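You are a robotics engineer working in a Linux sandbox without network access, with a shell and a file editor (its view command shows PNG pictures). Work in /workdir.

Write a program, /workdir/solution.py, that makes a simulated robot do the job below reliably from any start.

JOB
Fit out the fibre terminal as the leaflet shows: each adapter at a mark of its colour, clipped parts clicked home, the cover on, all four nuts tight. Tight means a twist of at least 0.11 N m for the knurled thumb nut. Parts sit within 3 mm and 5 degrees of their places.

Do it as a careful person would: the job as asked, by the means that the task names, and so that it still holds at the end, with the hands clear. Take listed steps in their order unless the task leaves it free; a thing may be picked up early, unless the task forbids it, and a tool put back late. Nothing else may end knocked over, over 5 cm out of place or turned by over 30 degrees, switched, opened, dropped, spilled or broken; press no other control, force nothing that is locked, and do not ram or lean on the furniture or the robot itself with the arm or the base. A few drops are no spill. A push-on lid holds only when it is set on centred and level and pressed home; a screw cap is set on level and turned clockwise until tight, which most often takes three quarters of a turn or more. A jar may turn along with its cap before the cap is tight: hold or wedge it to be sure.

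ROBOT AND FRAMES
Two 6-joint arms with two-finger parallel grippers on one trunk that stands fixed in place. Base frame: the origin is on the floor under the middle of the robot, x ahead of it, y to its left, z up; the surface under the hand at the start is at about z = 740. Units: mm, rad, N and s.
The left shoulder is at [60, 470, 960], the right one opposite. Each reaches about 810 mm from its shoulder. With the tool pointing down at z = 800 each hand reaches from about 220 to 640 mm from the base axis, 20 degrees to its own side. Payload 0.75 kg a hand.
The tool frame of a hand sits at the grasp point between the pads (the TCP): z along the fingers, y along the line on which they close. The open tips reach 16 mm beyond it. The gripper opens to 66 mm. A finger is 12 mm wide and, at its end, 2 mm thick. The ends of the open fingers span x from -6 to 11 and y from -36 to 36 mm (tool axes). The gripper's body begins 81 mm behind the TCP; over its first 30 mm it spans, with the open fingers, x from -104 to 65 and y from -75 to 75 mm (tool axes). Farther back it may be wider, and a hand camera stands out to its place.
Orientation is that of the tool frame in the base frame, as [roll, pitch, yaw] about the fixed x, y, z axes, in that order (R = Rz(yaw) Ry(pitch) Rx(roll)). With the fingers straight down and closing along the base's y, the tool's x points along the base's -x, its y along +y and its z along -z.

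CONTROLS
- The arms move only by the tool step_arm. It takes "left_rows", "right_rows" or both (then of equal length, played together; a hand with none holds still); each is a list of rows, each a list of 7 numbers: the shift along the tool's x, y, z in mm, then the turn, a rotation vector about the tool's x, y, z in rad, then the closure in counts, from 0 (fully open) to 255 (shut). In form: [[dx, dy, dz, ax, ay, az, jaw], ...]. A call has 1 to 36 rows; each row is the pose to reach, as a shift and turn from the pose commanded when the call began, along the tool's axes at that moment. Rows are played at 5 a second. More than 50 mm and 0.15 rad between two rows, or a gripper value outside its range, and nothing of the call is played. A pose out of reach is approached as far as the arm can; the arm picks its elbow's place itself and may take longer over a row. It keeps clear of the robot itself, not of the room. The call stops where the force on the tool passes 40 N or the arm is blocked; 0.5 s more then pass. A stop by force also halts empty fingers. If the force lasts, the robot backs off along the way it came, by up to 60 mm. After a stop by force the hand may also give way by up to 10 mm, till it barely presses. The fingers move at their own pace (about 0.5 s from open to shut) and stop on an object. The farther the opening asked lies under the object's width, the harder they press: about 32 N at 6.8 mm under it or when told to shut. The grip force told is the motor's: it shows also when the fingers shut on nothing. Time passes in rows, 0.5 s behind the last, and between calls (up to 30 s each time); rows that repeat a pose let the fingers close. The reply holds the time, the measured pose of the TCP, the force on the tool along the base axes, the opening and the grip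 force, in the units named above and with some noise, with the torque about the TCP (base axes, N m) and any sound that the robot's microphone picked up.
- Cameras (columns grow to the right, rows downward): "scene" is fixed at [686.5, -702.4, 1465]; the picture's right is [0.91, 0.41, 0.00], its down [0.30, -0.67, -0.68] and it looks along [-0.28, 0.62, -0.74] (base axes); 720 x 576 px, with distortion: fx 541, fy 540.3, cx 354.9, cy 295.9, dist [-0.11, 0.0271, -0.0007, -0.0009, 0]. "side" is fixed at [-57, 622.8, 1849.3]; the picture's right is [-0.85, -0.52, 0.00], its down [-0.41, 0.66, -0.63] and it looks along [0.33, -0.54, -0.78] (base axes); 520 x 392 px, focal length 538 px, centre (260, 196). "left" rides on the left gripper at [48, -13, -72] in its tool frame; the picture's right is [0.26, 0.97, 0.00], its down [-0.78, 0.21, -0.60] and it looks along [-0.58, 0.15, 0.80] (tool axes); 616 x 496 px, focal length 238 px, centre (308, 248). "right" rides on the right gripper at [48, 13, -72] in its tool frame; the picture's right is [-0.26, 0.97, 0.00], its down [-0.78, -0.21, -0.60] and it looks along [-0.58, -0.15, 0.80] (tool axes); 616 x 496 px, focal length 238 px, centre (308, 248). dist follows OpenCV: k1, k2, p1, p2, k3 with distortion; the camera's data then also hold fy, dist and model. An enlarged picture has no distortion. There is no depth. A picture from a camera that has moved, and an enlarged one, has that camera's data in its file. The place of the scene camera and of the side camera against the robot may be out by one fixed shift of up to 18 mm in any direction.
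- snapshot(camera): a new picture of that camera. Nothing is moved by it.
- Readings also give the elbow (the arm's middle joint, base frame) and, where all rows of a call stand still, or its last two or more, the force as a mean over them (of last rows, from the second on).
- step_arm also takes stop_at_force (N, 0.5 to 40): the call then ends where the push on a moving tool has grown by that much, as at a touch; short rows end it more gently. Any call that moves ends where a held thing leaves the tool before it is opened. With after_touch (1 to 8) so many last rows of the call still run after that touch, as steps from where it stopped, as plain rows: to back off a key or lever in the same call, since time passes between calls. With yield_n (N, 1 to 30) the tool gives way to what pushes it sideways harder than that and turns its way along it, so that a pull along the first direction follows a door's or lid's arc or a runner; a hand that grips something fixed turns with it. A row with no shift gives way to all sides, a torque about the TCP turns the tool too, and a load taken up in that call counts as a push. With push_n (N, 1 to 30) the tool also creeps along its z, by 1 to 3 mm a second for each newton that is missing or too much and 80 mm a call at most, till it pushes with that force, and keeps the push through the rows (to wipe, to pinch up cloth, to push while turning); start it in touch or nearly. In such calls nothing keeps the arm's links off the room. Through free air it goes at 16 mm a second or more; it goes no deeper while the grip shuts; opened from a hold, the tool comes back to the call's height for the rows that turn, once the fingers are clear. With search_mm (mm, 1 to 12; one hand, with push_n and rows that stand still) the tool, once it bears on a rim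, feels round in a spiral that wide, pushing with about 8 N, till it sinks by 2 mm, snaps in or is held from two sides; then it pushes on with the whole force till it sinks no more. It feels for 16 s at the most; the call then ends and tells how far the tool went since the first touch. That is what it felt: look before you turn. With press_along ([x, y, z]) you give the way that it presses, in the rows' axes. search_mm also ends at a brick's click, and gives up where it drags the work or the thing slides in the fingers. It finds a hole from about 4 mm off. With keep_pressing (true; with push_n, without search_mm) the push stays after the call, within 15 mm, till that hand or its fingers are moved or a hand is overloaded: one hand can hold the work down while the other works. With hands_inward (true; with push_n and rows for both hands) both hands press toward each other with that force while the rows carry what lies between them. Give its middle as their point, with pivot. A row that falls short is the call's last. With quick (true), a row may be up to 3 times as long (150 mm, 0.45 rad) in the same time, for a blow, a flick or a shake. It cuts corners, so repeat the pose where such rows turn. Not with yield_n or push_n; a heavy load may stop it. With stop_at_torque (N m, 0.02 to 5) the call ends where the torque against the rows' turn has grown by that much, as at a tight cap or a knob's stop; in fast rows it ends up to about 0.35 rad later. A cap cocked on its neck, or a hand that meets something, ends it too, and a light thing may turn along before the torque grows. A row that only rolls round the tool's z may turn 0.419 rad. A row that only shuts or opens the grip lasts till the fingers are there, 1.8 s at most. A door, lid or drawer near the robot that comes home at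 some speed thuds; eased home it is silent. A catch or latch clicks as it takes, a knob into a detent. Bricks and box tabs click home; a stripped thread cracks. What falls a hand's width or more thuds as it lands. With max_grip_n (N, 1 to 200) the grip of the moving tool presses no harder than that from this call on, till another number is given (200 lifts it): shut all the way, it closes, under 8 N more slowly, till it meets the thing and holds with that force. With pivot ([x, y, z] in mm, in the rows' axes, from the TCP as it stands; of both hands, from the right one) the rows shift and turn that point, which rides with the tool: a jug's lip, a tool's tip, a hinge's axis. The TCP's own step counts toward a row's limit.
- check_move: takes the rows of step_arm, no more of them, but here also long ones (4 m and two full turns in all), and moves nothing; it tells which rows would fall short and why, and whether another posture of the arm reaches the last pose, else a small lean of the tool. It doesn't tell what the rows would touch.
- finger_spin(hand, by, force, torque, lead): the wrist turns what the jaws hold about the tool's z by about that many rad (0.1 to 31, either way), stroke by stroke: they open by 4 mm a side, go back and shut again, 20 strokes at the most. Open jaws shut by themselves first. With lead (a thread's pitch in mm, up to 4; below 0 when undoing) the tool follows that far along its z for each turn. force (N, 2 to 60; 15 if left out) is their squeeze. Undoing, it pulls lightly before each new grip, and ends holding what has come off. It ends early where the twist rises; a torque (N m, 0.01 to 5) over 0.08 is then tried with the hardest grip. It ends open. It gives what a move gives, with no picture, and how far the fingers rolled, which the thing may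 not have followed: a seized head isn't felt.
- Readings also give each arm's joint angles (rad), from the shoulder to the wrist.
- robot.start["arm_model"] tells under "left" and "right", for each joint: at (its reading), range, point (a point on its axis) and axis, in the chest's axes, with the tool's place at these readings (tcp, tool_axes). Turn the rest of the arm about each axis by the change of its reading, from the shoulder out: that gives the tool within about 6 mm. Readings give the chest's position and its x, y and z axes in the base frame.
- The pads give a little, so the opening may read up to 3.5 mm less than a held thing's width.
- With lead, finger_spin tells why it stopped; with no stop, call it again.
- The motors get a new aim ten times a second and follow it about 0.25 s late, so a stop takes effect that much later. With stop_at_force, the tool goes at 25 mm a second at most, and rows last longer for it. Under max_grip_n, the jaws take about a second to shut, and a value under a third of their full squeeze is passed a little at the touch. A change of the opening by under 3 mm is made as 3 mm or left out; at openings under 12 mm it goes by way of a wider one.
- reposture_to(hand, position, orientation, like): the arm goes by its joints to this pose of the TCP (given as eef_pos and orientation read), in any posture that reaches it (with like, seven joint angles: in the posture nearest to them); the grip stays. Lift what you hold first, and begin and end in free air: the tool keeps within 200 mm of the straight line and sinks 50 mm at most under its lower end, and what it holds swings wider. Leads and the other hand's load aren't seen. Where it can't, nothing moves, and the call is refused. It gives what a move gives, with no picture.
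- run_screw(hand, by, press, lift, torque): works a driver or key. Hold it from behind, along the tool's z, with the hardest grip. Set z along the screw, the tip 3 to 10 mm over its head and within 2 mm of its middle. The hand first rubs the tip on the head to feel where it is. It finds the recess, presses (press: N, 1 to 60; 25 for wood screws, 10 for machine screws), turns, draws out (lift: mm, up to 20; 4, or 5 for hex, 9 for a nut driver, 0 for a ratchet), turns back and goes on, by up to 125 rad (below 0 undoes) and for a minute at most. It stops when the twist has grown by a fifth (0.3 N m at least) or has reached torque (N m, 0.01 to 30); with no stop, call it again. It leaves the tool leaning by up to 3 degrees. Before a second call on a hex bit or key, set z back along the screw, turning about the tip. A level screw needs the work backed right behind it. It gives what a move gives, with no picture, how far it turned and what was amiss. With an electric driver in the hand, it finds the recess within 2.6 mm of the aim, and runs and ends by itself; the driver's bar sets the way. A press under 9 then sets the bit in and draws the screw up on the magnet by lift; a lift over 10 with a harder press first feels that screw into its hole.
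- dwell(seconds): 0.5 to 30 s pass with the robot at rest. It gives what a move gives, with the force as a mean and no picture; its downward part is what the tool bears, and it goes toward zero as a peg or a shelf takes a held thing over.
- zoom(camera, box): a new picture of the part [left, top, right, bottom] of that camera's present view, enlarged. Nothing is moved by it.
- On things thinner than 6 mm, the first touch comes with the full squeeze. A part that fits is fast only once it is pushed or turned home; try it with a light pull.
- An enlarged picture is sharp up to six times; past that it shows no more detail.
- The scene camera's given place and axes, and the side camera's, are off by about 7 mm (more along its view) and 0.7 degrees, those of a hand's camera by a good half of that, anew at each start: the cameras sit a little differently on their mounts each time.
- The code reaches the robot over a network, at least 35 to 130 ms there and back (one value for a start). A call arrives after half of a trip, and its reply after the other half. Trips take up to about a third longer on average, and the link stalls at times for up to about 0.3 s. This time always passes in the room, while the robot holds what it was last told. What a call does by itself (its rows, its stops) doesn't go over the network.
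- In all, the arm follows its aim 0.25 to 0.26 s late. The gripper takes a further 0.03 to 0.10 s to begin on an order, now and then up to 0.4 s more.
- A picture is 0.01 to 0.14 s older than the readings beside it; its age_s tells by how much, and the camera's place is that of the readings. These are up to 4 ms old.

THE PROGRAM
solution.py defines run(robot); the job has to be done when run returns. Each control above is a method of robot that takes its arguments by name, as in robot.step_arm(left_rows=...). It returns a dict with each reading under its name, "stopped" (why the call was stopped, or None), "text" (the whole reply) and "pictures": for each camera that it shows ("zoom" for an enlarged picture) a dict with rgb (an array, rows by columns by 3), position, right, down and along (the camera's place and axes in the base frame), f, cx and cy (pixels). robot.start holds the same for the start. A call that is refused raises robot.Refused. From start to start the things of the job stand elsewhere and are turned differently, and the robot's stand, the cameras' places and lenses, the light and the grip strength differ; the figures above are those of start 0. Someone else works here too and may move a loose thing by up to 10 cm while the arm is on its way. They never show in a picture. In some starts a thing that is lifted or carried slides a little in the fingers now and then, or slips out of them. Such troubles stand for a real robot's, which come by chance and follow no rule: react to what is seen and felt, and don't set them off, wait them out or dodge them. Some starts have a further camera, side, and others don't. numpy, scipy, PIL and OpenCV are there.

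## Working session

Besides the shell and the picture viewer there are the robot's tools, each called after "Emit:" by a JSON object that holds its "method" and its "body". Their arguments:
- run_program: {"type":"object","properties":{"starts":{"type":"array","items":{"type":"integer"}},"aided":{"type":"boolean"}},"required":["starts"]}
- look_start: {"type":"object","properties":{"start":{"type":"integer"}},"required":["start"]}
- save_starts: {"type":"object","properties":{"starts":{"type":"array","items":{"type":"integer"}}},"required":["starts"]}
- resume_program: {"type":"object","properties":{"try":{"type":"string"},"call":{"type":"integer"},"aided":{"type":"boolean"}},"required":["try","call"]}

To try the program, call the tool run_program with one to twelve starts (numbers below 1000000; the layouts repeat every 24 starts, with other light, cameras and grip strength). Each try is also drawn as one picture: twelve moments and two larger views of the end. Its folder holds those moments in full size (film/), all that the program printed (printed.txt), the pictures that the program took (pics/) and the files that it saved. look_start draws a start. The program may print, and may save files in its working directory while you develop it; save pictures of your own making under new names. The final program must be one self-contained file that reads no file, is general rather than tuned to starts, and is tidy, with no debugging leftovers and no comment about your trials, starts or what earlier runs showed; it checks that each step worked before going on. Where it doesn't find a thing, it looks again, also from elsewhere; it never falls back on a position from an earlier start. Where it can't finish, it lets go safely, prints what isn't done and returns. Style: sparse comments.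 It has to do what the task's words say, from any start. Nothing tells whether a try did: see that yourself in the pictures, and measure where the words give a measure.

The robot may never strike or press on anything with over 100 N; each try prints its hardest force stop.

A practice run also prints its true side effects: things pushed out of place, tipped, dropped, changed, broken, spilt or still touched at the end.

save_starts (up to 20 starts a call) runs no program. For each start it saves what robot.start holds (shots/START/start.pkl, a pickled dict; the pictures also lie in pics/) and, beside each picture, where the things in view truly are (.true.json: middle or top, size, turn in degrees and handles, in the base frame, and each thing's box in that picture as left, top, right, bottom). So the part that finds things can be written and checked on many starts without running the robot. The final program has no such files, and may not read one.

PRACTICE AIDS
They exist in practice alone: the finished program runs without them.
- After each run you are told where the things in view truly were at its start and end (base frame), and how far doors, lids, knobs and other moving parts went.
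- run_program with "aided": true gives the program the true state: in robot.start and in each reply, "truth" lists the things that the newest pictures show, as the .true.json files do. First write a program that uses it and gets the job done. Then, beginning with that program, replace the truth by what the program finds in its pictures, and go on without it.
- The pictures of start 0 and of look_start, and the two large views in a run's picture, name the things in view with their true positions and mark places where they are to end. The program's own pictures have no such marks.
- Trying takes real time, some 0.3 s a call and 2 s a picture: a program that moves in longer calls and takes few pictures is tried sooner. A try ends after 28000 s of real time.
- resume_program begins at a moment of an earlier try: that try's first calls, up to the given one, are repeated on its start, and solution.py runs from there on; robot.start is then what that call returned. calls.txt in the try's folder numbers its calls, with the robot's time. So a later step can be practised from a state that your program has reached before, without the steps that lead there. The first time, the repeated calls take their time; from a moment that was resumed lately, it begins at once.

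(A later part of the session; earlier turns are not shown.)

View /tmp/m1.png

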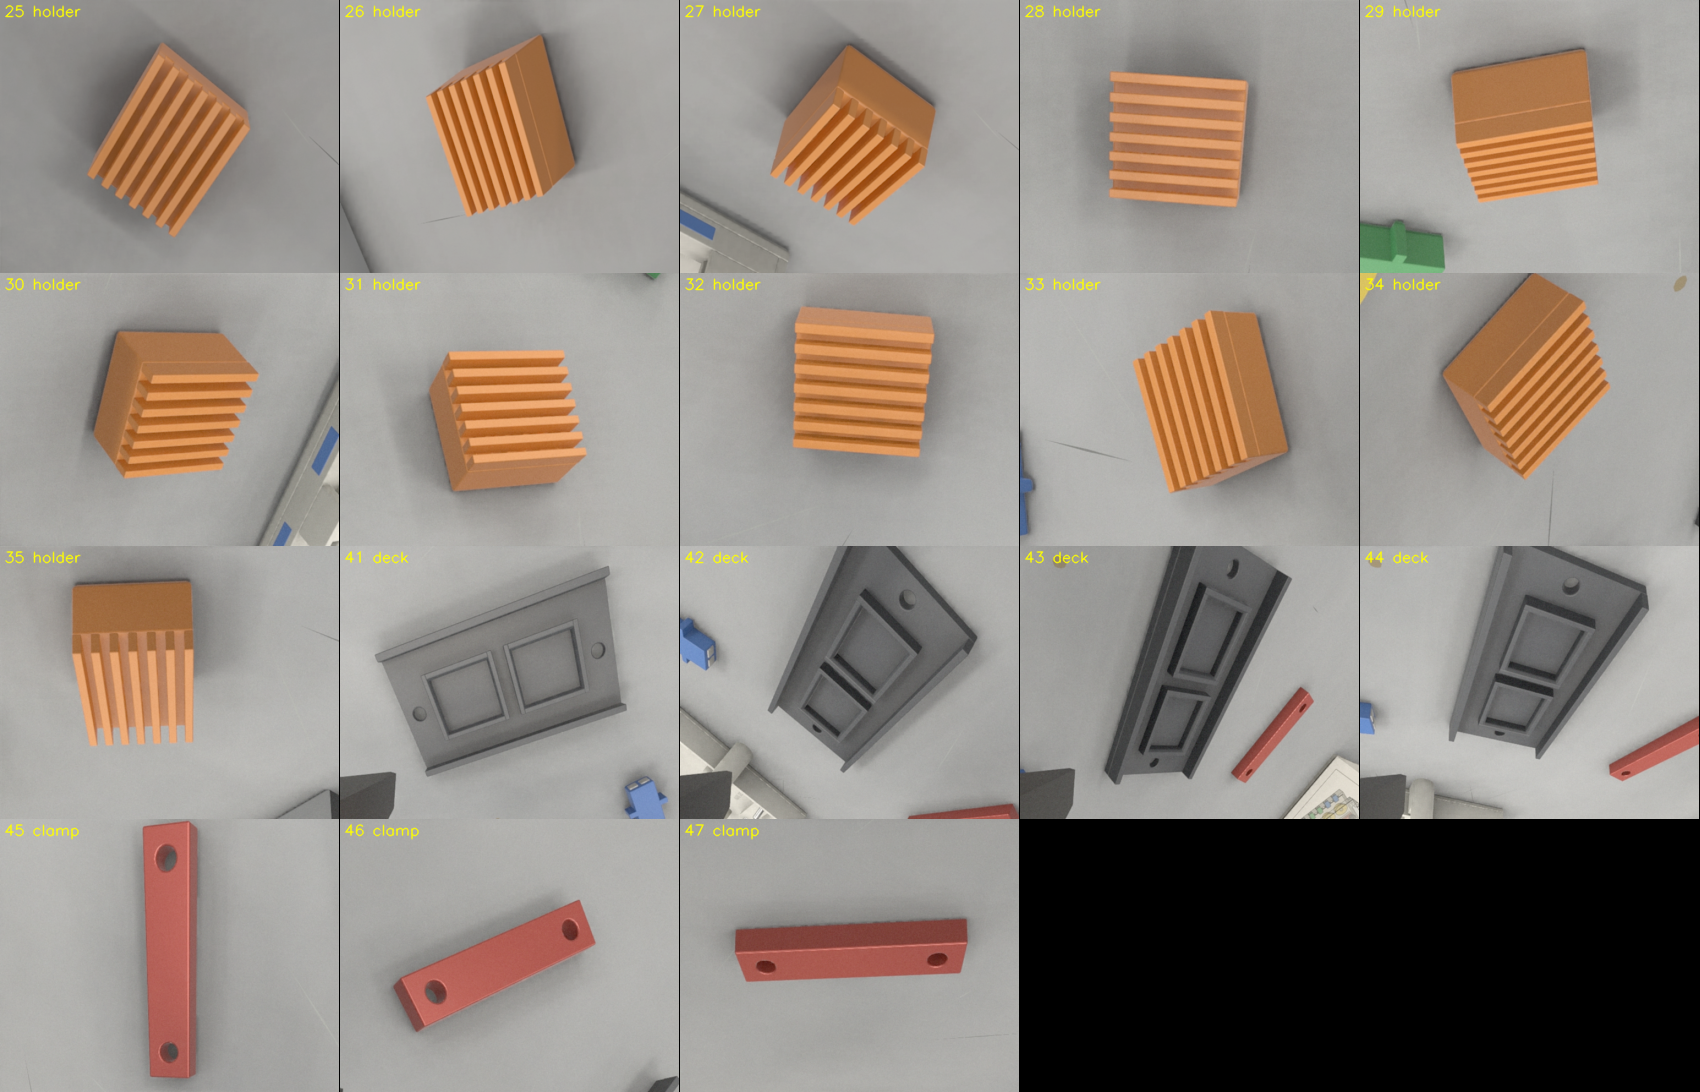

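View /tmp/m.png

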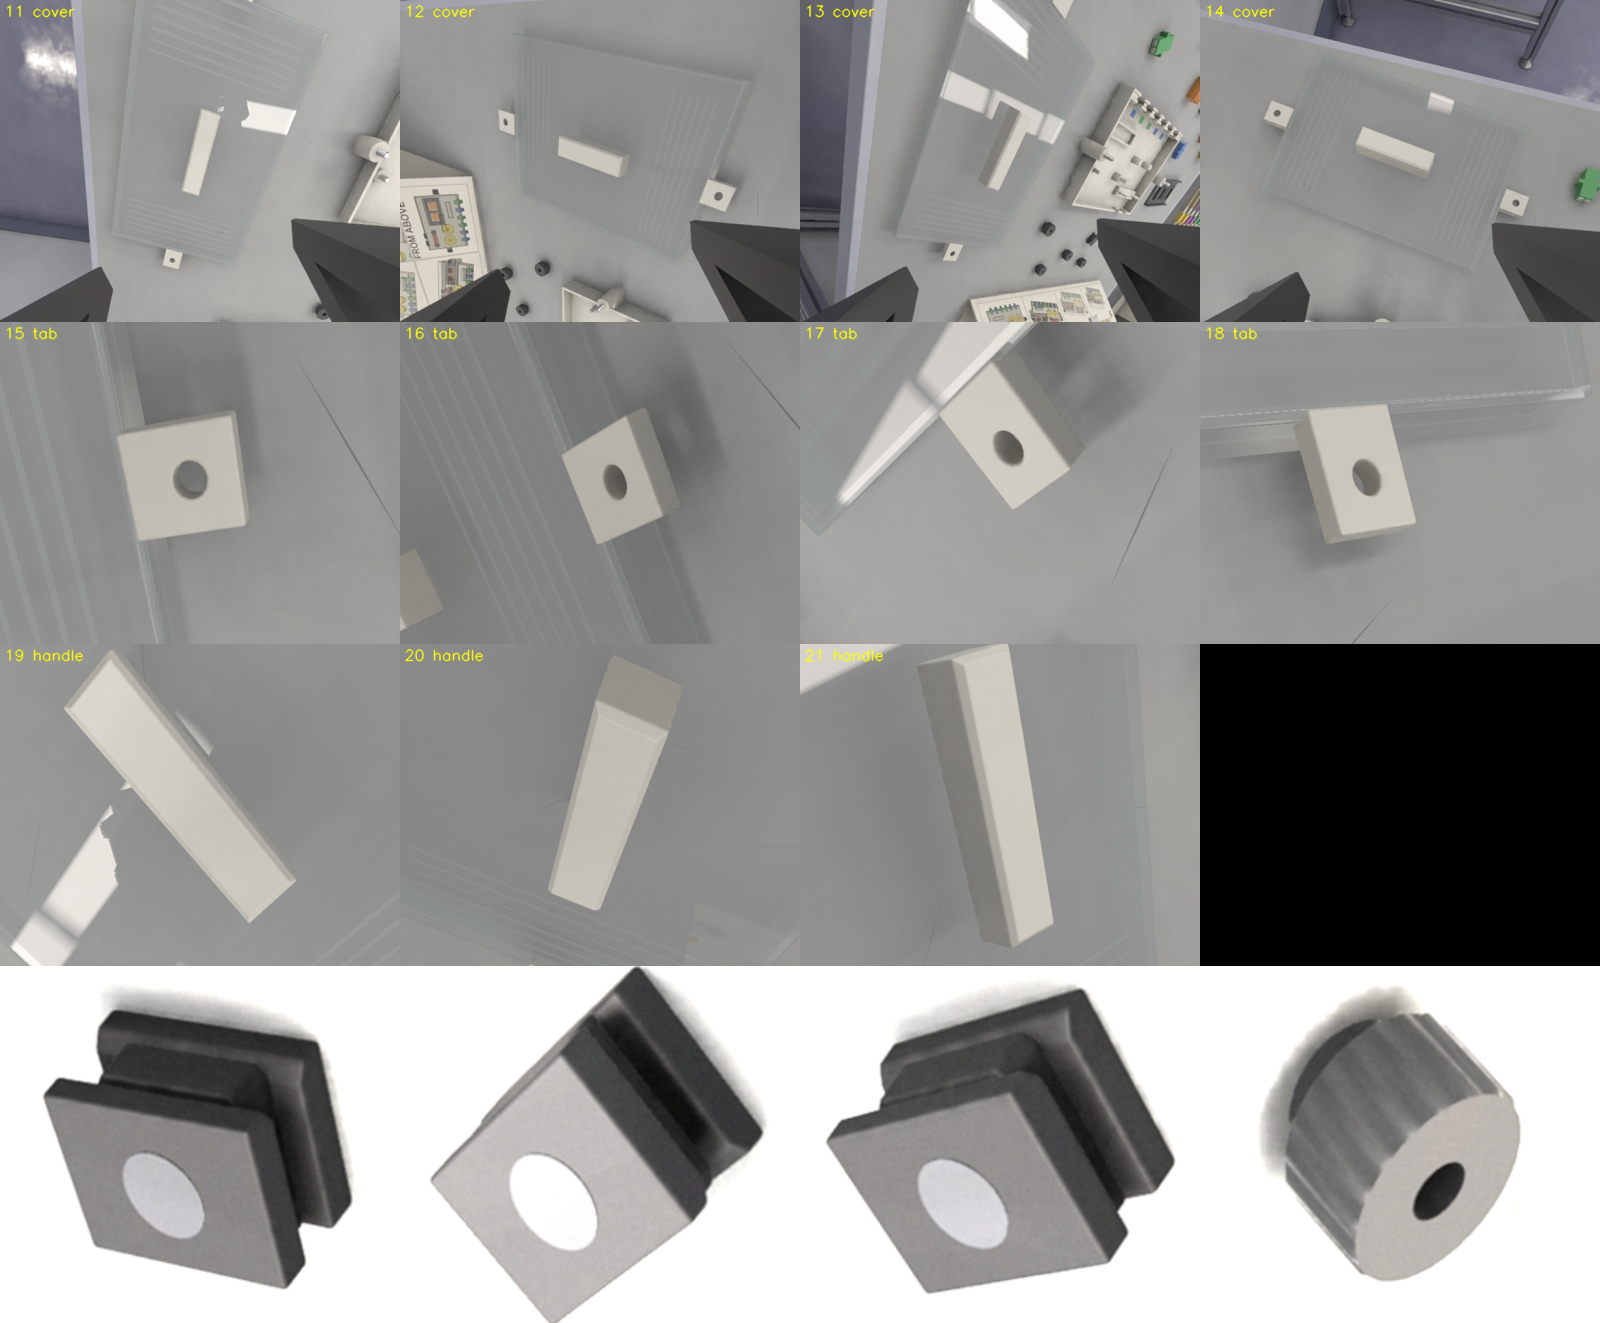

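```bash
cd /workdir && ls -la . src dev runs && wc -l src/*.py
```

```text
.:
total 40
drwxr-xr-x  8 agent agent 4096 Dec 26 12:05 .
drwxr-xr-x 22 root  root  4096 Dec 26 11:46 ..
drwxr-xr-x  3 agent agent 4096 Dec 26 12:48 dev
drwxr-xr-x  2 agent agent 4096 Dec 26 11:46 pics
drwxr-xr-x 16 agent agent 4096 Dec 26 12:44 runs
drwxr-xr-x 22 agent agent 4096 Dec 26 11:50 shots
-rw-r--r--  1 agent agent 2271 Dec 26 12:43 solution.py
drwxr-xr-x  2 agent agent 4096 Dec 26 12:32 src
drwxr-xr-x  3 agent agent 4096 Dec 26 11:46 start0

dev:
total 324
drwxr-xr-x 3 agent agent  4096 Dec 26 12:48 .
drwxr-xr-x 8 agent agent  4096 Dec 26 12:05 ..
drwxr-xr-x 2 agent agent  4096 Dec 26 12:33 __pycache__
-rw-r--r-- 1 agent agent  3028 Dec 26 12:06 ba.py
-rw-r--r-- 1 agent agent   683 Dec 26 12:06 ba_shell.py
-rw-r--r-- 1 agent agent   867 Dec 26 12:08 ba_shell2.py
-rw-r--r-- 1 agent agent  2903 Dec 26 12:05 cad_shell.py
-rw-r--r-- 1 agent agent 62176 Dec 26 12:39 cal10.pkl
-rw-r--r-- 1 agent agent 57527 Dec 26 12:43 cal10b.pkl
-rw-r--r-- 1 agent agent  1474 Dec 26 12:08 calib0.py
-rw-r--r-- 1 agent agent  1352 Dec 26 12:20 jid.py
-rw-r--r-- 1 agent agent   766 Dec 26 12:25 jid2.py
-rw-r--r-- 1 agent agent  1021 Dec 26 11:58 kin0.py
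-rw-r--r-- 1 agent agent   749 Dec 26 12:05 lib.py
-rw-r--r-- 1 agent agent  1115 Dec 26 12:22 maps.py
-rw-r--r-- 1 agent agent   701 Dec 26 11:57 mont.py
-rw-r--r-- 1 agent agent  1699 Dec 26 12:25 plat.py
-rw-r--r-- 1 agent agent 46608 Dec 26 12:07 shell_ba.pkl
-rw-r--r-- 1 agent agent 40626 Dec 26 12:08 shell_ba2.pkl
-rw-r--r-- 1 agent agent  1093 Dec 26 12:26 t1.py
-rw-r--r-- 1 agent agent   332 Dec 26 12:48 t10.py
-rw-r--r-- 1 agent agent   500 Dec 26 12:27 t2.py
-rw-r--r-- 1 agent agent   251 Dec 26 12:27 t3.py
-rw-r--r-- 1 agent agent   575 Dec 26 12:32 t4.py
-rw-r--r-- 1 agent agent   745 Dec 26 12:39 t5.py
-rw-r--r-- 1 agent agent  1541 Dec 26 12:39 t6.py
-rw-r--r-- 1 agent agent  1877 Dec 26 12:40 t7.py
-rw-r--r-- 1 agent agent  2818 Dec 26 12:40 t8.py
-rw-r--r-- 1 agent agent  1476 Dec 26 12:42 t9.py
-rw-r--r-- 1 agent agent   359 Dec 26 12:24 truth.py
-rw-r--r-- 1 agent agent  1815 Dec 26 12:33 x2.py
-rw-r--r-- 1 agent agent  2482 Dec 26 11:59 x_base.py

runs:
total 64
drwxr-xr-x 16 agent agent 4096 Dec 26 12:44 .
drwxr-xr-x  8 agent agent 4096 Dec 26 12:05 ..
drwxr-xr-x  4 agent agent 4096 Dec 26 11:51 002_start0
drwxr-xr-x  4 agent agent 4096 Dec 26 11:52 003_start11
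drwxr-xr-x  4 agent agent 4096 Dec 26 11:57 004_start3
drwxr-xr-x  4 agent agent 4096 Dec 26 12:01 005_start3
drwxr-xr-x  4 agent agent 4096 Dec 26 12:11 006_start3
drwxr-xr-x  4 agent agent 4096 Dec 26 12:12 007_start3
drwxr-xr-x  4 agent agent 4096 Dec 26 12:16 008_start3
drwxr-xr-x  4 agent agent 4096 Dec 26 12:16 008_start5
drwxr-xr-x  4 agent agent 4096 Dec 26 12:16 008_start8
drwxr-xr-x  4 agent agent 4096 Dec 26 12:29 009_start3
drwxr-xr-x  4 agent agent 4096 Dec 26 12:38 010_start3
drwxr-xr-x  4 agent agent 4096 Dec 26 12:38 010_start4
drwxr-xr-x  4 agent agent 4096 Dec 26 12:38 010_start7
drwxr-xr-x  4 agent agent 4096 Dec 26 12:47 011_start3

src:
total 56
drwxr-xr-x 2 agent agent 4096 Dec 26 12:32 .
drwxr-xr-x 8 agent agent 4096 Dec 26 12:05 ..
-rw-r--r-- 1 agent agent 1413 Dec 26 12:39 a_geom.py
-rw-r--r-- 1 agent agent 6149 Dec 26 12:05 b_shape.py
-rw-r--r-- 1 agent agent 1908 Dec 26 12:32 c_models.py
-rw-r--r-- 1 agent agent 9711 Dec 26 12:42 d_fit.py
-rw-r--r-- 1 agent agent 3029 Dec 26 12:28 e_chain.py
-rw-r--r-- 1 agent agent 6977 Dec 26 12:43 f_arm.py
-rw-r--r-- 1 agent agent 7253 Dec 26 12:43 g_eye.py
   70 src/a_geom.py
  112 src/b_shape.py
   38 src/c_models.py
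  186 src/d_fit.py
   64 src/e_chain.py
  148 src/f_arm.py
  150 src/g_eye.py
  768 total
```

```bash
cd /workdir && cat src/a_geom.py src/b_shape.py src/c_models.py src/d_fit.py
```

```text
"""Fits out the fibre terminal in the leaflet's order, guided by edge models of its parts in the hand cameras."""
import cv2
import numpy as np
from scipy.spatial.transform import Rotation

PI = np.pi
X, Y, Z = np.eye(3)
norm = np.linalg.norm
inv = np.linalg.inv
rad = np.radians


def rot(v):
    return cv2.Rodrigues(np.asarray(v, float))[0]


def rotvec(R):
    return Rotation.from_matrix(R).as_rotvec()


def pose(p=(0, 0, 0), R=None):
    T = np.eye(4)
    T[:3, 3] = p
    if R is not None:
        T[:3, :3] = R
    return T


def flat(x, y, z=0.0, yaw=0.0):
    return pose((x, y, z), rot(Z * yaw))


def turned(axis, angle):
    return pose(R=rot(np.asarray(axis) * angle))


def apply(T, P):
    return np.asarray(P, float) @ T[:3, :3].T + T[:3, 3]


def nudge(T, d):
    """T shifted and turned by the six numbers d, along its own axes."""
    return T @ pose(d[:3], rot(d[3:]))


def gap(A, B):
    """The six numbers that nudge A into B."""
    D = inv(A) @ B
    return np.r_[D[:3, 3], rotvec(D[:3, :3])]


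def shifted(T, d):
    return pose(T[:3, 3] + d, T[:3, :3])


def wrap(a, period=2 * PI):
    return (a + period / 2) % period - period / 2


def heading(v):
    return np.arctan2(v[1], v[0])


def unit(v):
    v = np.asarray(v, float)
    return v / np.maximum(norm(v, axis=-1, keepdims=True), 1e-9)


def angle_between(a, b):
    return float(np.arccos(np.clip(unit(a) @ unit(b), -1, 1)))


# ---------------------------------------------------------------- shapes

WHITE, MAT, BLUE, GREEN, YELLOW, RED, ORANGE, BLACK, SLATE, STEEL, HOLE, GLASS, FINGER, MARK, UNKNOWN = range(15)
ALBEDO = np.array([(205, 200, 185), (125, 125, 125), (55, 90, 165), (55, 130, 65), (215, 180, 45), (165, 50, 45),
                   (215, 110, 50), (42, 42, 44), (68, 68, 70), (140, 140, 140), (35, 33, 30), (125, 135, 138),
                   (25, 25, 25), (60, 110, 115), (150, 150, 145)], np.float32)
VAGUE = np.isin(np.arange(15), (STEEL, GLASS))


class Shape:
    """Boxes (x0, x1, y0, y1, z0, z1, material) and upright cylinders (x, y, radius, z0, z1, material)."""

    def __init__(self, boxes=(), cyls=()):
        b = np.array(boxes, float).reshape(-1, 7)
        self.lo, self.hi = np.minimum(b[:, 0:6:2], b[:, 1:6:2]), np.maximum(b[:, 0:6:2], b[:, 1:6:2])
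        self.cyl = np.array(cyls, float).reshape(-1, 6)
        self.material = np.r_[b[:, 6], self.cyl[:, 5]].astype(int)
        c = self.cyl
        lo = np.vstack([self.lo, np.c_[c[:, :2] - c[:, 2:3], c[:, 3]]]).min(0)
        hi = np.vstack([self.hi, np.c_[c[:, :2] + c[:, 2:3], c[:, 4]]]).max(0)
        self.centre, self.size = (lo + hi) / 2, hi - lo
        self.corners = np.array([[x, y, z] for x in (lo[0], hi[0]) for y in (lo[1], hi[1]) for z in (lo[2], hi[2])])

    def cast(self, eye, rays):
        """Where rays from the eye first hit: ray parameter, surface normal and material."""
        n = len(rays)
        rows = np.arange(n)
        rays = np.where(np.abs(rays) < 1e-7, 1e-7, rays)
        best, normal, material = np.full(n, np.inf), np.zeros((n, 3)), np.full(n, UNKNOWN)
        if len(self.lo):
            near, far = [], []
            for k in range(3):
                a, b = (self.lo[:, k] - eye[k]) / rays[:, k:k + 1], (self.hi[:, k] - eye[k]) / rays[:, k:k + 1]
                near.append(np.minimum(a, b))
                far.append(np.maximum(a, b))
            t = np.maximum(np.maximum(near[0], near[1]), near[2])
            t[(t > np.minimum(np.minimum(far[0], far[1]), far[2])) | (t < 0)] = np.inf
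            i = t.argmin(1)
            best, material = t[rows, i], self.material[i]
            axis = np.argmax([m[rows, i] for m in near], 0)
            normal[rows, axis] = -np.sign(rays[rows, axis])
        if len(self.cyl):
            c = self.cyl
            o = eye[:2] - c[:, :2]
            a = (rays[:, :2] ** 2).sum(1)[:, None]
            b = rays[:, :2] @ o.T
            disc = b * b - a * ((o * o).sum(1) - c[:, 2] ** 2)
            root = np.sqrt(np.maximum(disc, 0))
            z0, z1 = (c[:, 3] - eye[2]) / rays[:, 2:], (c[:, 4] - eye[2]) / rays[:, 2:]
            side, cap = (-b - root) / a, np.minimum(z0, z1)
            t = np.maximum(side, cap)
            t[(disc < 0) | (t > np.minimum((-b + root) / a, np.maximum(z0, z1))) | (t < 0)] = np.inf
            i = t.argmin(1)
            hit = t[rows, i] < best
            i, r = i[hit], rows[hit]
            best[hit], material[hit] = t[r, i], self.material[len(self.lo) + i]
            radial = np.c_[(o[i] + rays[hit, :2] * best[hit, None]) / c[i, 2:3], np.zeros(len(i))]
            normal[hit] = np.where((cap[r, i] > side[r, i])[:, None], -np.sign(rays[hit, 2:]) * Z, radial)
        return best, normal, np.where(np.isfinite(best), material, UNKNOWN)

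    def outline(self, eye, spacing):
        """Points on the edges that face the eye, their tangents, and the solid that each lies on."""
        points, tangents, owner = [], [], []

        def along(length):
            count = int(round(length / spacing))
            return (np.arange(count) + 0.5) / max(count, 1)

        for i, (lo, hi) in enumerate(zip(self.lo, self.hi)):
            for k in range(3):
                s = along(hi[k] - lo[k]) if hi[k] - lo[k] > 0.9 else ()
                a, b = (k + 1) % 3, (k + 2) % 3
                for pa, seen_a in ((lo[a], eye[a] < lo[a]), (hi[a], eye[a] > hi[a])):
                    for pb, seen_b in ((lo[b], eye[b] < lo[b]), (hi[b], eye[b] > hi[b])):
                        decal = (hi[a] - lo[a] < 0.1 and not seen_a) or (hi[b] - lo[b] < 0.1 and not seen_b)
                        if len(s) and (seen_a or seen_b) and not decal:
                            p = np.empty((len(s), 3))
                            p[:, k], p[:, a], p[:, b] = lo[k] + s * (hi[k] - lo[k]), pa, pb
                            points.append(p)
                            tangents.append(np.tile(np.eye(3)[k], (len(s), 1)))
                            owner += [i] * len(s)
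        for i, (x, y, r, z0, z1, _) in enumerate(self.cyl, len(self.lo)):
            a = along(2 * PI * r) * 2 * PI
            for z in (z0, z1) if z1 - z0 > 0.1 else (z1 if eye[2] > z1 else z0,):
                points.append(np.c_[x + r * np.cos(a), y + r * np.sin(a), np.full(len(a), z)])
                tangents.append(np.c_[-np.sin(a), np.cos(a), np.zeros(len(a))])
                owner += [i] * len(a)
            away = np.hypot(eye[0] - x, eye[1] - y)
            s = along(z1 - z0)
            for side in (-1, 1) if away > 1.5 * r and z1 - z0 > 0.9 else ():
                a = np.arctan2(eye[1] - y, eye[0] - x) + side * np.arccos(r / away)
                points.append(np.c_[np.full(len(s), x + r * np.cos(a)), np.full(len(s), y + r * np.sin(a)),
                                    z0 + s * (z1 - z0)])
                tangents.append(np.tile(Z, (len(s), 1)))
                owner += [i] * len(s)
        return np.vstack(points), np.vstack(tangents), np.array(owner, int)


def cast_all(things, eye, rays):
    best, normal, material = np.full(len(rays), np.inf), np.zeros((len(rays), 3)), np.full(len(rays), UNKNOWN)
    dirs = unit(rays)
    for shape, T in things:
        to = apply(T, shape.centre) - eye
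        near = np.flatnonzero(to @ to - (dirs @ to) ** 2 < shape.size @ shape.size / 4 + 1)
        if len(near):
            t, n, m = shape.cast(apply(inv(T), eye), rays[near] @ T[:3, :3])
            hit = t < best[near]
            i = near[hit]
            best[i], normal[i], material[i] = t[hit], n[hit] @ T[:3, :3].T, m[hit]
    return best, normal, material


# ---------------------------------------------------------------- the terminal's parts, origins in the middle of their feet

SLOTS = [29 * (k - 2.5) for k in range(6)]
NOTCHES, POSTS, PINS = (-72, -42), (-70, -26), (1, 87)
CLAMP_STUDS, COVER_STUDS = (-83, -31), (-111, 111)
MARK_Y = -53.5


def both(rows, axis=0):
    """Boxes together with their mirror images."""
    return rows + [r[:2 * axis] + (-r[2 * axis], -r[2 * axis + 1]) + r[2 * axis + 2:] for r in rows]


def painted(rows, material):
    return [r + (material,) for r in rows]


def shell_shape():
    boxes = both([(97, 100, -68, 68, 0, 22), (100, 111, -7.5, 7.5, 0, 20)])
    boxes += [(-100, 100, -68, 68, 0, 4), (-100, 100, 65, 68, 0, 7.1), (-100, 100, -68, -59, 0, 11.3),
              (-100, -79.85, 65, 68, 0, 22), (-64.15, -49.85, 65, 68, 0, 22), (-34.15, 100, 65, 68, 0, 22),
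              (-91, -23, 31, 45, 0, 12), (14.8, 77.2, -38.2, -36.15, 0, 9.8), (14.8, 77.2, -21.85, -19.8, 0, 9.8),
              (14.8, 16.85, -38.2, -19.8, 0, 9.8), (75.15, 77.2, -38.2, -19.8, 0, 9.8)]
    for a, b in zip([None] + SLOTS, SLOTS + [None]):
        for half, y0, y1, top in ((6.85, -68, -65.85, 22), (6.85, -61.15, -59, 22), (10.75, -65.85, -61.15, 19)):
            boxes.append((-100 if a is None else a + half, 100 if b is None else b - half, y0, y1, 0, top))
    marks = [(x - 6, x + 6, MARK_Y - 4, MARK_Y + 4, 4, 4.05, MARK) for x in SLOTS]
    white = ([(x, 0, 7.5, 0, 35) for x in COVER_STUDS] + [(x, -10, 5, 0, 15.5) for x in POSTS]
             + [(x, -10, 3.35, 18.25, 18.3) for x in POSTS] + [(x, 20, 6, 0, 15.65) for x in PINS]
             + [(x, 20, 2.45, 15.65, 25.65) for x in PINS])
    steel = [(x, 0, 2.5, 35, 47.3) for x in COVER_STUDS] + [(x, 38, 2.5, 12, 25.9) for x in CLAMP_STUDS]
    return Shape(painted(boxes, WHITE) + marks, painted(white, WHITE) + painted(steel, STEEL))


SHELL = shell_shape()
HERE = np.eye(4)


# ---------------------------------------------------------------- edge fitting

class View:
    """A picture with its lens; points are given in the camera's frame."""

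    def __init__(self, picture):
        self.rgb = np.ascontiguousarray(picture["rgb"][..., :3])
        self.f = float(picture["f"])
        self.c = np.array([picture["cx"], picture["cy"]], float) - 0.5
        self.size = np.array(self.rgb.shape[1::-1])
        self.log = cv2.GaussianBlur(np.log(self.rgb.astype(np.float32) + 12), (0, 0), 0.8)
        self.blind = np.zeros(self.rgb.shape[:2], bool)

    def project(self, P):
        return P[..., :2] / np.maximum(P[..., 2:], 1.0) * self.f + self.c

    def rays(self, uv):
        uv = np.asarray(uv, float)
        return np.concatenate([(uv - self.c) / self.f, np.ones(uv.shape[:-1] + (1,))], -1)

    def shows(self, uv, margin=2):
        inside = ((uv >= margin) & (uv < self.size - 1 - margin)).all(-1)
        i = np.clip(np.round(uv), 0, self.size - 1).astype(int)
        return inside & ~self.blind[i[..., 1], i[..., 0]]

    def sample(self, uv):
        return cv2.remap(self.log, uv.astype(np.float32), None, cv2.INTER_LINEAR, borderMode=cv2.BORDER_REPLICATE)


class Edges:
    """The edges of some things (shape, pose) that a view should show when their common frame stands at T.

    Other things hide them or lie behind them; floor is the table's pose in that frame."""

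    def __init__(self, view, things, T, others=(), floor=None, up=Z, pixels=5.0):
        self.view = view
        eye, R = inv(T)[:3, 3], T[:3, :3]
        P, D, owner = [], [], []
        for k, (shape, at) in enumerate(things):
            depth = max(apply(T @ at, shape.centre)[2], 90)
            p, d, o = shape.outline(apply(inv(at), eye), max(pixels * depth / view.f, 0.35))
            P.append(apply(at, p))
            D.append(d @ at[:3, :3].T)
            owner.append(o + 1000 * k)
        P, D, owner = np.vstack(P), np.vstack(D), np.concatenate(owner)
        C = apply(T, P)
        uv = view.project(C)
        along = (view.project(apply(T, P + 0.1 * D)) - uv) * C[:, 2:] / view.f / 0.1
        keep = (C[:, 2] > 20) & view.shows(uv) & (norm(along, axis=1) > 0.3)
        every = list(things) + list(others)
        keep[keep] = (1 - cast_all(every, eye, P[keep] - eye)[0]) * C[keep, 2] < 0.4
        P, D, C, uv, owner, along = P[keep], D[keep], C[keep], uv[keep], owner[keep], unit(along[keep])
        normal = np.c_[-along[:, 1], along[:, 0]]
        step = np.maximum(0.3 * view.f / C[:, 2:], 0.9)
        sides = []
        for sign in (-1, 1):
            rays = view.rays(uv + sign * step * normal) @ R
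            t, n, m = cast_all(every, eye, rays)
            if floor is not None:
                on = ~np.isfinite(t)
                t[on] = (floor[:3, 3] - eye) @ floor[:3, 2] / (rays[on] @ floor[:3, 2])
                n[on], m[on] = floor[:3, 2], MAT
            sides.append((np.minimum(t, 1e4), n, m, np.log(ALBEDO[m] * (0.72 + 0.28 * (n @ up))[:, None] + 12)))
        (t0, n0, m0, c0), (t1, n1, m1, c1) = sides
        folded, stepped = (n0 * n1).sum(1) < 0.6, np.abs(t0 - t1) > 2.5 + 3 * step[:, 0] * C[:, 2] / view.f
        keep = ((m0 != m1) | folded | stepped) & (m0 != FINGER) & (m1 != FINGER)
        change = c1 - c0
        self.sure = ((m0 != m1) & ~VAGUE[m0] & ~VAGUE[m1] & (norm(change, axis=1) > 0.45))[keep]
        self.P, self.D, self.owner, self.change = P[keep], D[keep], owner[keep], change[keep]
        self.either = ((m0 == MARK) | (m1 == MARK))[keep]
        self.weight = np.where(self.sure, 1.0, 0.5)

    def geometry(self, T):
        """Pixels, normals in the picture, and how the pixels move along these with a nudge of T."""
        v, R = self.view, T[:3, :3]
        C = apply(T, self.P)
        uv = v.project(C)
        along = unit(v.project(C + 0.1 * self.D @ R.T) - uv)
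        n = np.c_[-along[:, 1], along[:, 0]]
        g = (np.c_[n, -(n * C[:, :2]).sum(1) / C[:, 2]] * v.f / C[:, 2:]) @ R
        return uv, n, np.c_[g, np.cross(self.P, g)], v.f / C[:, 2]

    def strength(self, step):
        """How well steps of colour (points, offsets, 3) agree with the expected ones, 0 to 1."""
        want = np.where(norm(self.change, axis=1, keepdims=True) > 0.05, unit(self.change), 0)
        signed, size = (step * want[:, None]).sum(-1), norm(step, axis=-1)
        g = np.where(self.sure[:, None], np.maximum(signed, 0), 0.7 * size + 0.3 * signed)
        return g / (g + np.where(self.sure, 0.10, 0.06)[:, None])

    def search(self, T, reach):
        """Candidates for each edge point, as offsets along its normal within reach (mm), with their strengths."""
        uv, n, J, scale = self.geometry(T)
        half = int(np.clip(np.ceil(reach * np.median(scale)), 3, 40))
        offsets = np.arange(-half - 2, half + 3)
        line = uv[:, None] + offsets[None, :, None] * n[:, None]
        across = np.c_[n[:, 1], -n[:, 0]][:, None] * 1.3
        colour = (self.view.sample(line) + self.view.sample(line + across) + self.view.sample(line - across)) / 3
        s = self.strength(colour[:, 2:] - colour[:, :-2])
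        mid, before, after = s[:, 1:-1], s[:, :-2], s[:, 2:]
        peak = np.where((mid >= before) & (mid > after) & (mid > 0.2) & self.view.shows(line[:, 2:-2], 1), mid, 0)
        fine = offsets[2:-2] + np.clip(0.5 * (before - after) / np.minimum(before - 2 * mid + after, -1e-6), -0.5, 0.5)
        top = np.argsort(-peak, 1)[:, :4]
        return np.take_along_axis(fine, top, 1), np.take_along_axis(peak, top, 1), J, scale


class Fit:
    def __init__(self, T, support=0.0, count=0, info=None):
        self.T, self.support, self.count = T, support, count
        self.info = np.zeros((6, 6)) if info is None else info


def spread(shift, turn):
    """The information matrix of a pose that is known to so many mm and degrees."""
    return np.diag(1 / np.r_[np.broadcast_to(shift, 3), rad(np.broadcast_to(turn, 3))] ** 2)


def refine(edges, T, prior, info, reaches=(2.0, 0.8)):
    """Pulls the edges onto the pictures' own, against a prior pose with that information."""
    edges = [e for e in edges if len(e.P) > 3]
    if not edges:
        return Fit(T)
    weight = np.concatenate([e.weight for e in edges])
    share = 1 / (1 + len(weight) / 60)
    for reach in reaches:
        offset, power, J, scale = (np.concatenate(part) for part in zip(*(e.search(T, reach) for e in edges)))
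        noise = np.hypot(0.35, 0.1 * scale)
        d, off_prior, rows = np.zeros(6), gap(prior, T), np.arange(len(J))
        for width in np.geomspace(0.6 * reach, 0.2 * reach, 7):
            miss = offset - (J @ d)[:, None]
            belief = power ** 2 * np.exp(-0.5 * (miss / np.maximum(width * scale, 1.5 * noise)[:, None]) ** 2)
            best = belief.argmax(1)
            w = weight * belief[rows, best] / (belief[rows, best] + 0.15) / noise ** 2 * share
            H = J.T @ (J * w[:, None])
            d = d + np.linalg.solve(H + info, J.T @ (w * miss[rows, best]) - info @ (off_prior + d))
        T = nudge(T, d)
    met = (power * np.exp(-0.5 * ((offset - (J @ d)[:, None]) / (2 * noise[:, None])) ** 2)).max(1)
    fit = Fit(T, float(np.minimum(met / 0.5, 1) @ weight / weight.sum()), len(weight), H)
    fit.met, fit.miss, fit.edges = met, miss[rows, best], edges
    return fit


def scan(edges, poses, blur):
    """How well the edges agree with their picture, blurred by so many pixels, at each of many poses."""
    view = edges.view
    pick = np.linspace(0, len(edges.P) - 1, min(len(edges.P), 260)).astype(int)
    P, D = edges.P[pick], edges.D[pick]
    sure, weight, change = edges.sure[pick], edges.weight[pick], edges.change[pick]
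    want = np.where(norm(change, axis=1, keepdims=True) > 0.05, unit(change), 0).astype(np.float32)
    soft = cv2.GaussianBlur(view.log, (0, 0), blur)
    gx, gy = (cv2.Sobel(soft, cv2.CV_32F, *k, scale=blur / 4) for k in ((1, 0), (0, 1)))
    gx[view.blind], gy[view.blind] = 0, 0
    scores = []
    for k in range(0, len(poses), 1500):
        Ts = np.asarray(poses[k:k + 1500], np.float32)
        Rt = Ts[:, :3, :3].transpose(0, 2, 1)
        C = P.astype(np.float32) @ Rt + Ts[:, None, :3, 3]
        uv = view.project(C).astype(np.float32)
        t = D.astype(np.float32) @ Rt
        t = t[..., :2] - C[..., :2] / C[..., 2:] * t[..., 2:]
        t /= norm(t, axis=-1, keepdims=True) + 1e-6
        step = (cv2.remap(gy, uv, None, cv2.INTER_LINEAR) * t[..., :1]
                - cv2.remap(gx, uv, None, cv2.INTER_LINEAR) * t[..., 1:])
        signed = np.einsum("pnk,nk->pn", step, want)
        g = np.where(sure, np.maximum(signed, 0), 0.7 * np.sqrt(np.einsum("pnk,pnk->pn", step, step)) + 0.3 * signed)
        scores.append((g / (g + np.where(sure, 0.15, 0.08))) @ weight / weight.sum())
    return np.concatenate(scores)


def hunt(edges_at, T, middle, stages, count=1200):
    """Random search round T in stages of spreads (mm, degrees, share of the distance) and blur (mm)."""
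    rng = np.random.default_rng(0)
    for shift, turn, depth, blur in stages:
        edges = edges_at(T)
        if len(edges.P) < 8:
            break
        sight = middle - inv(T)[:3, 3]
        for share in (1.0, 0.5):
            R = Rotation.from_rotvec(rng.normal(size=(count, 3)) * rad(turn) * share).as_matrix()
            moves = np.tile(HERE, (count + 1, 1, 1))
            moves[1:, :3, :3] = R
            moves[1:, :3, 3] = middle - R @ middle + share * (rng.normal(size=(count, 3)) * shift
                                                             + rng.normal(size=(count, 1)) * depth * sight)
            T = (T @ moves)[scan(edges, T @ moves, max(blur * edges.view.f / norm(sight), 0.8)).argmax()]
    return T
```

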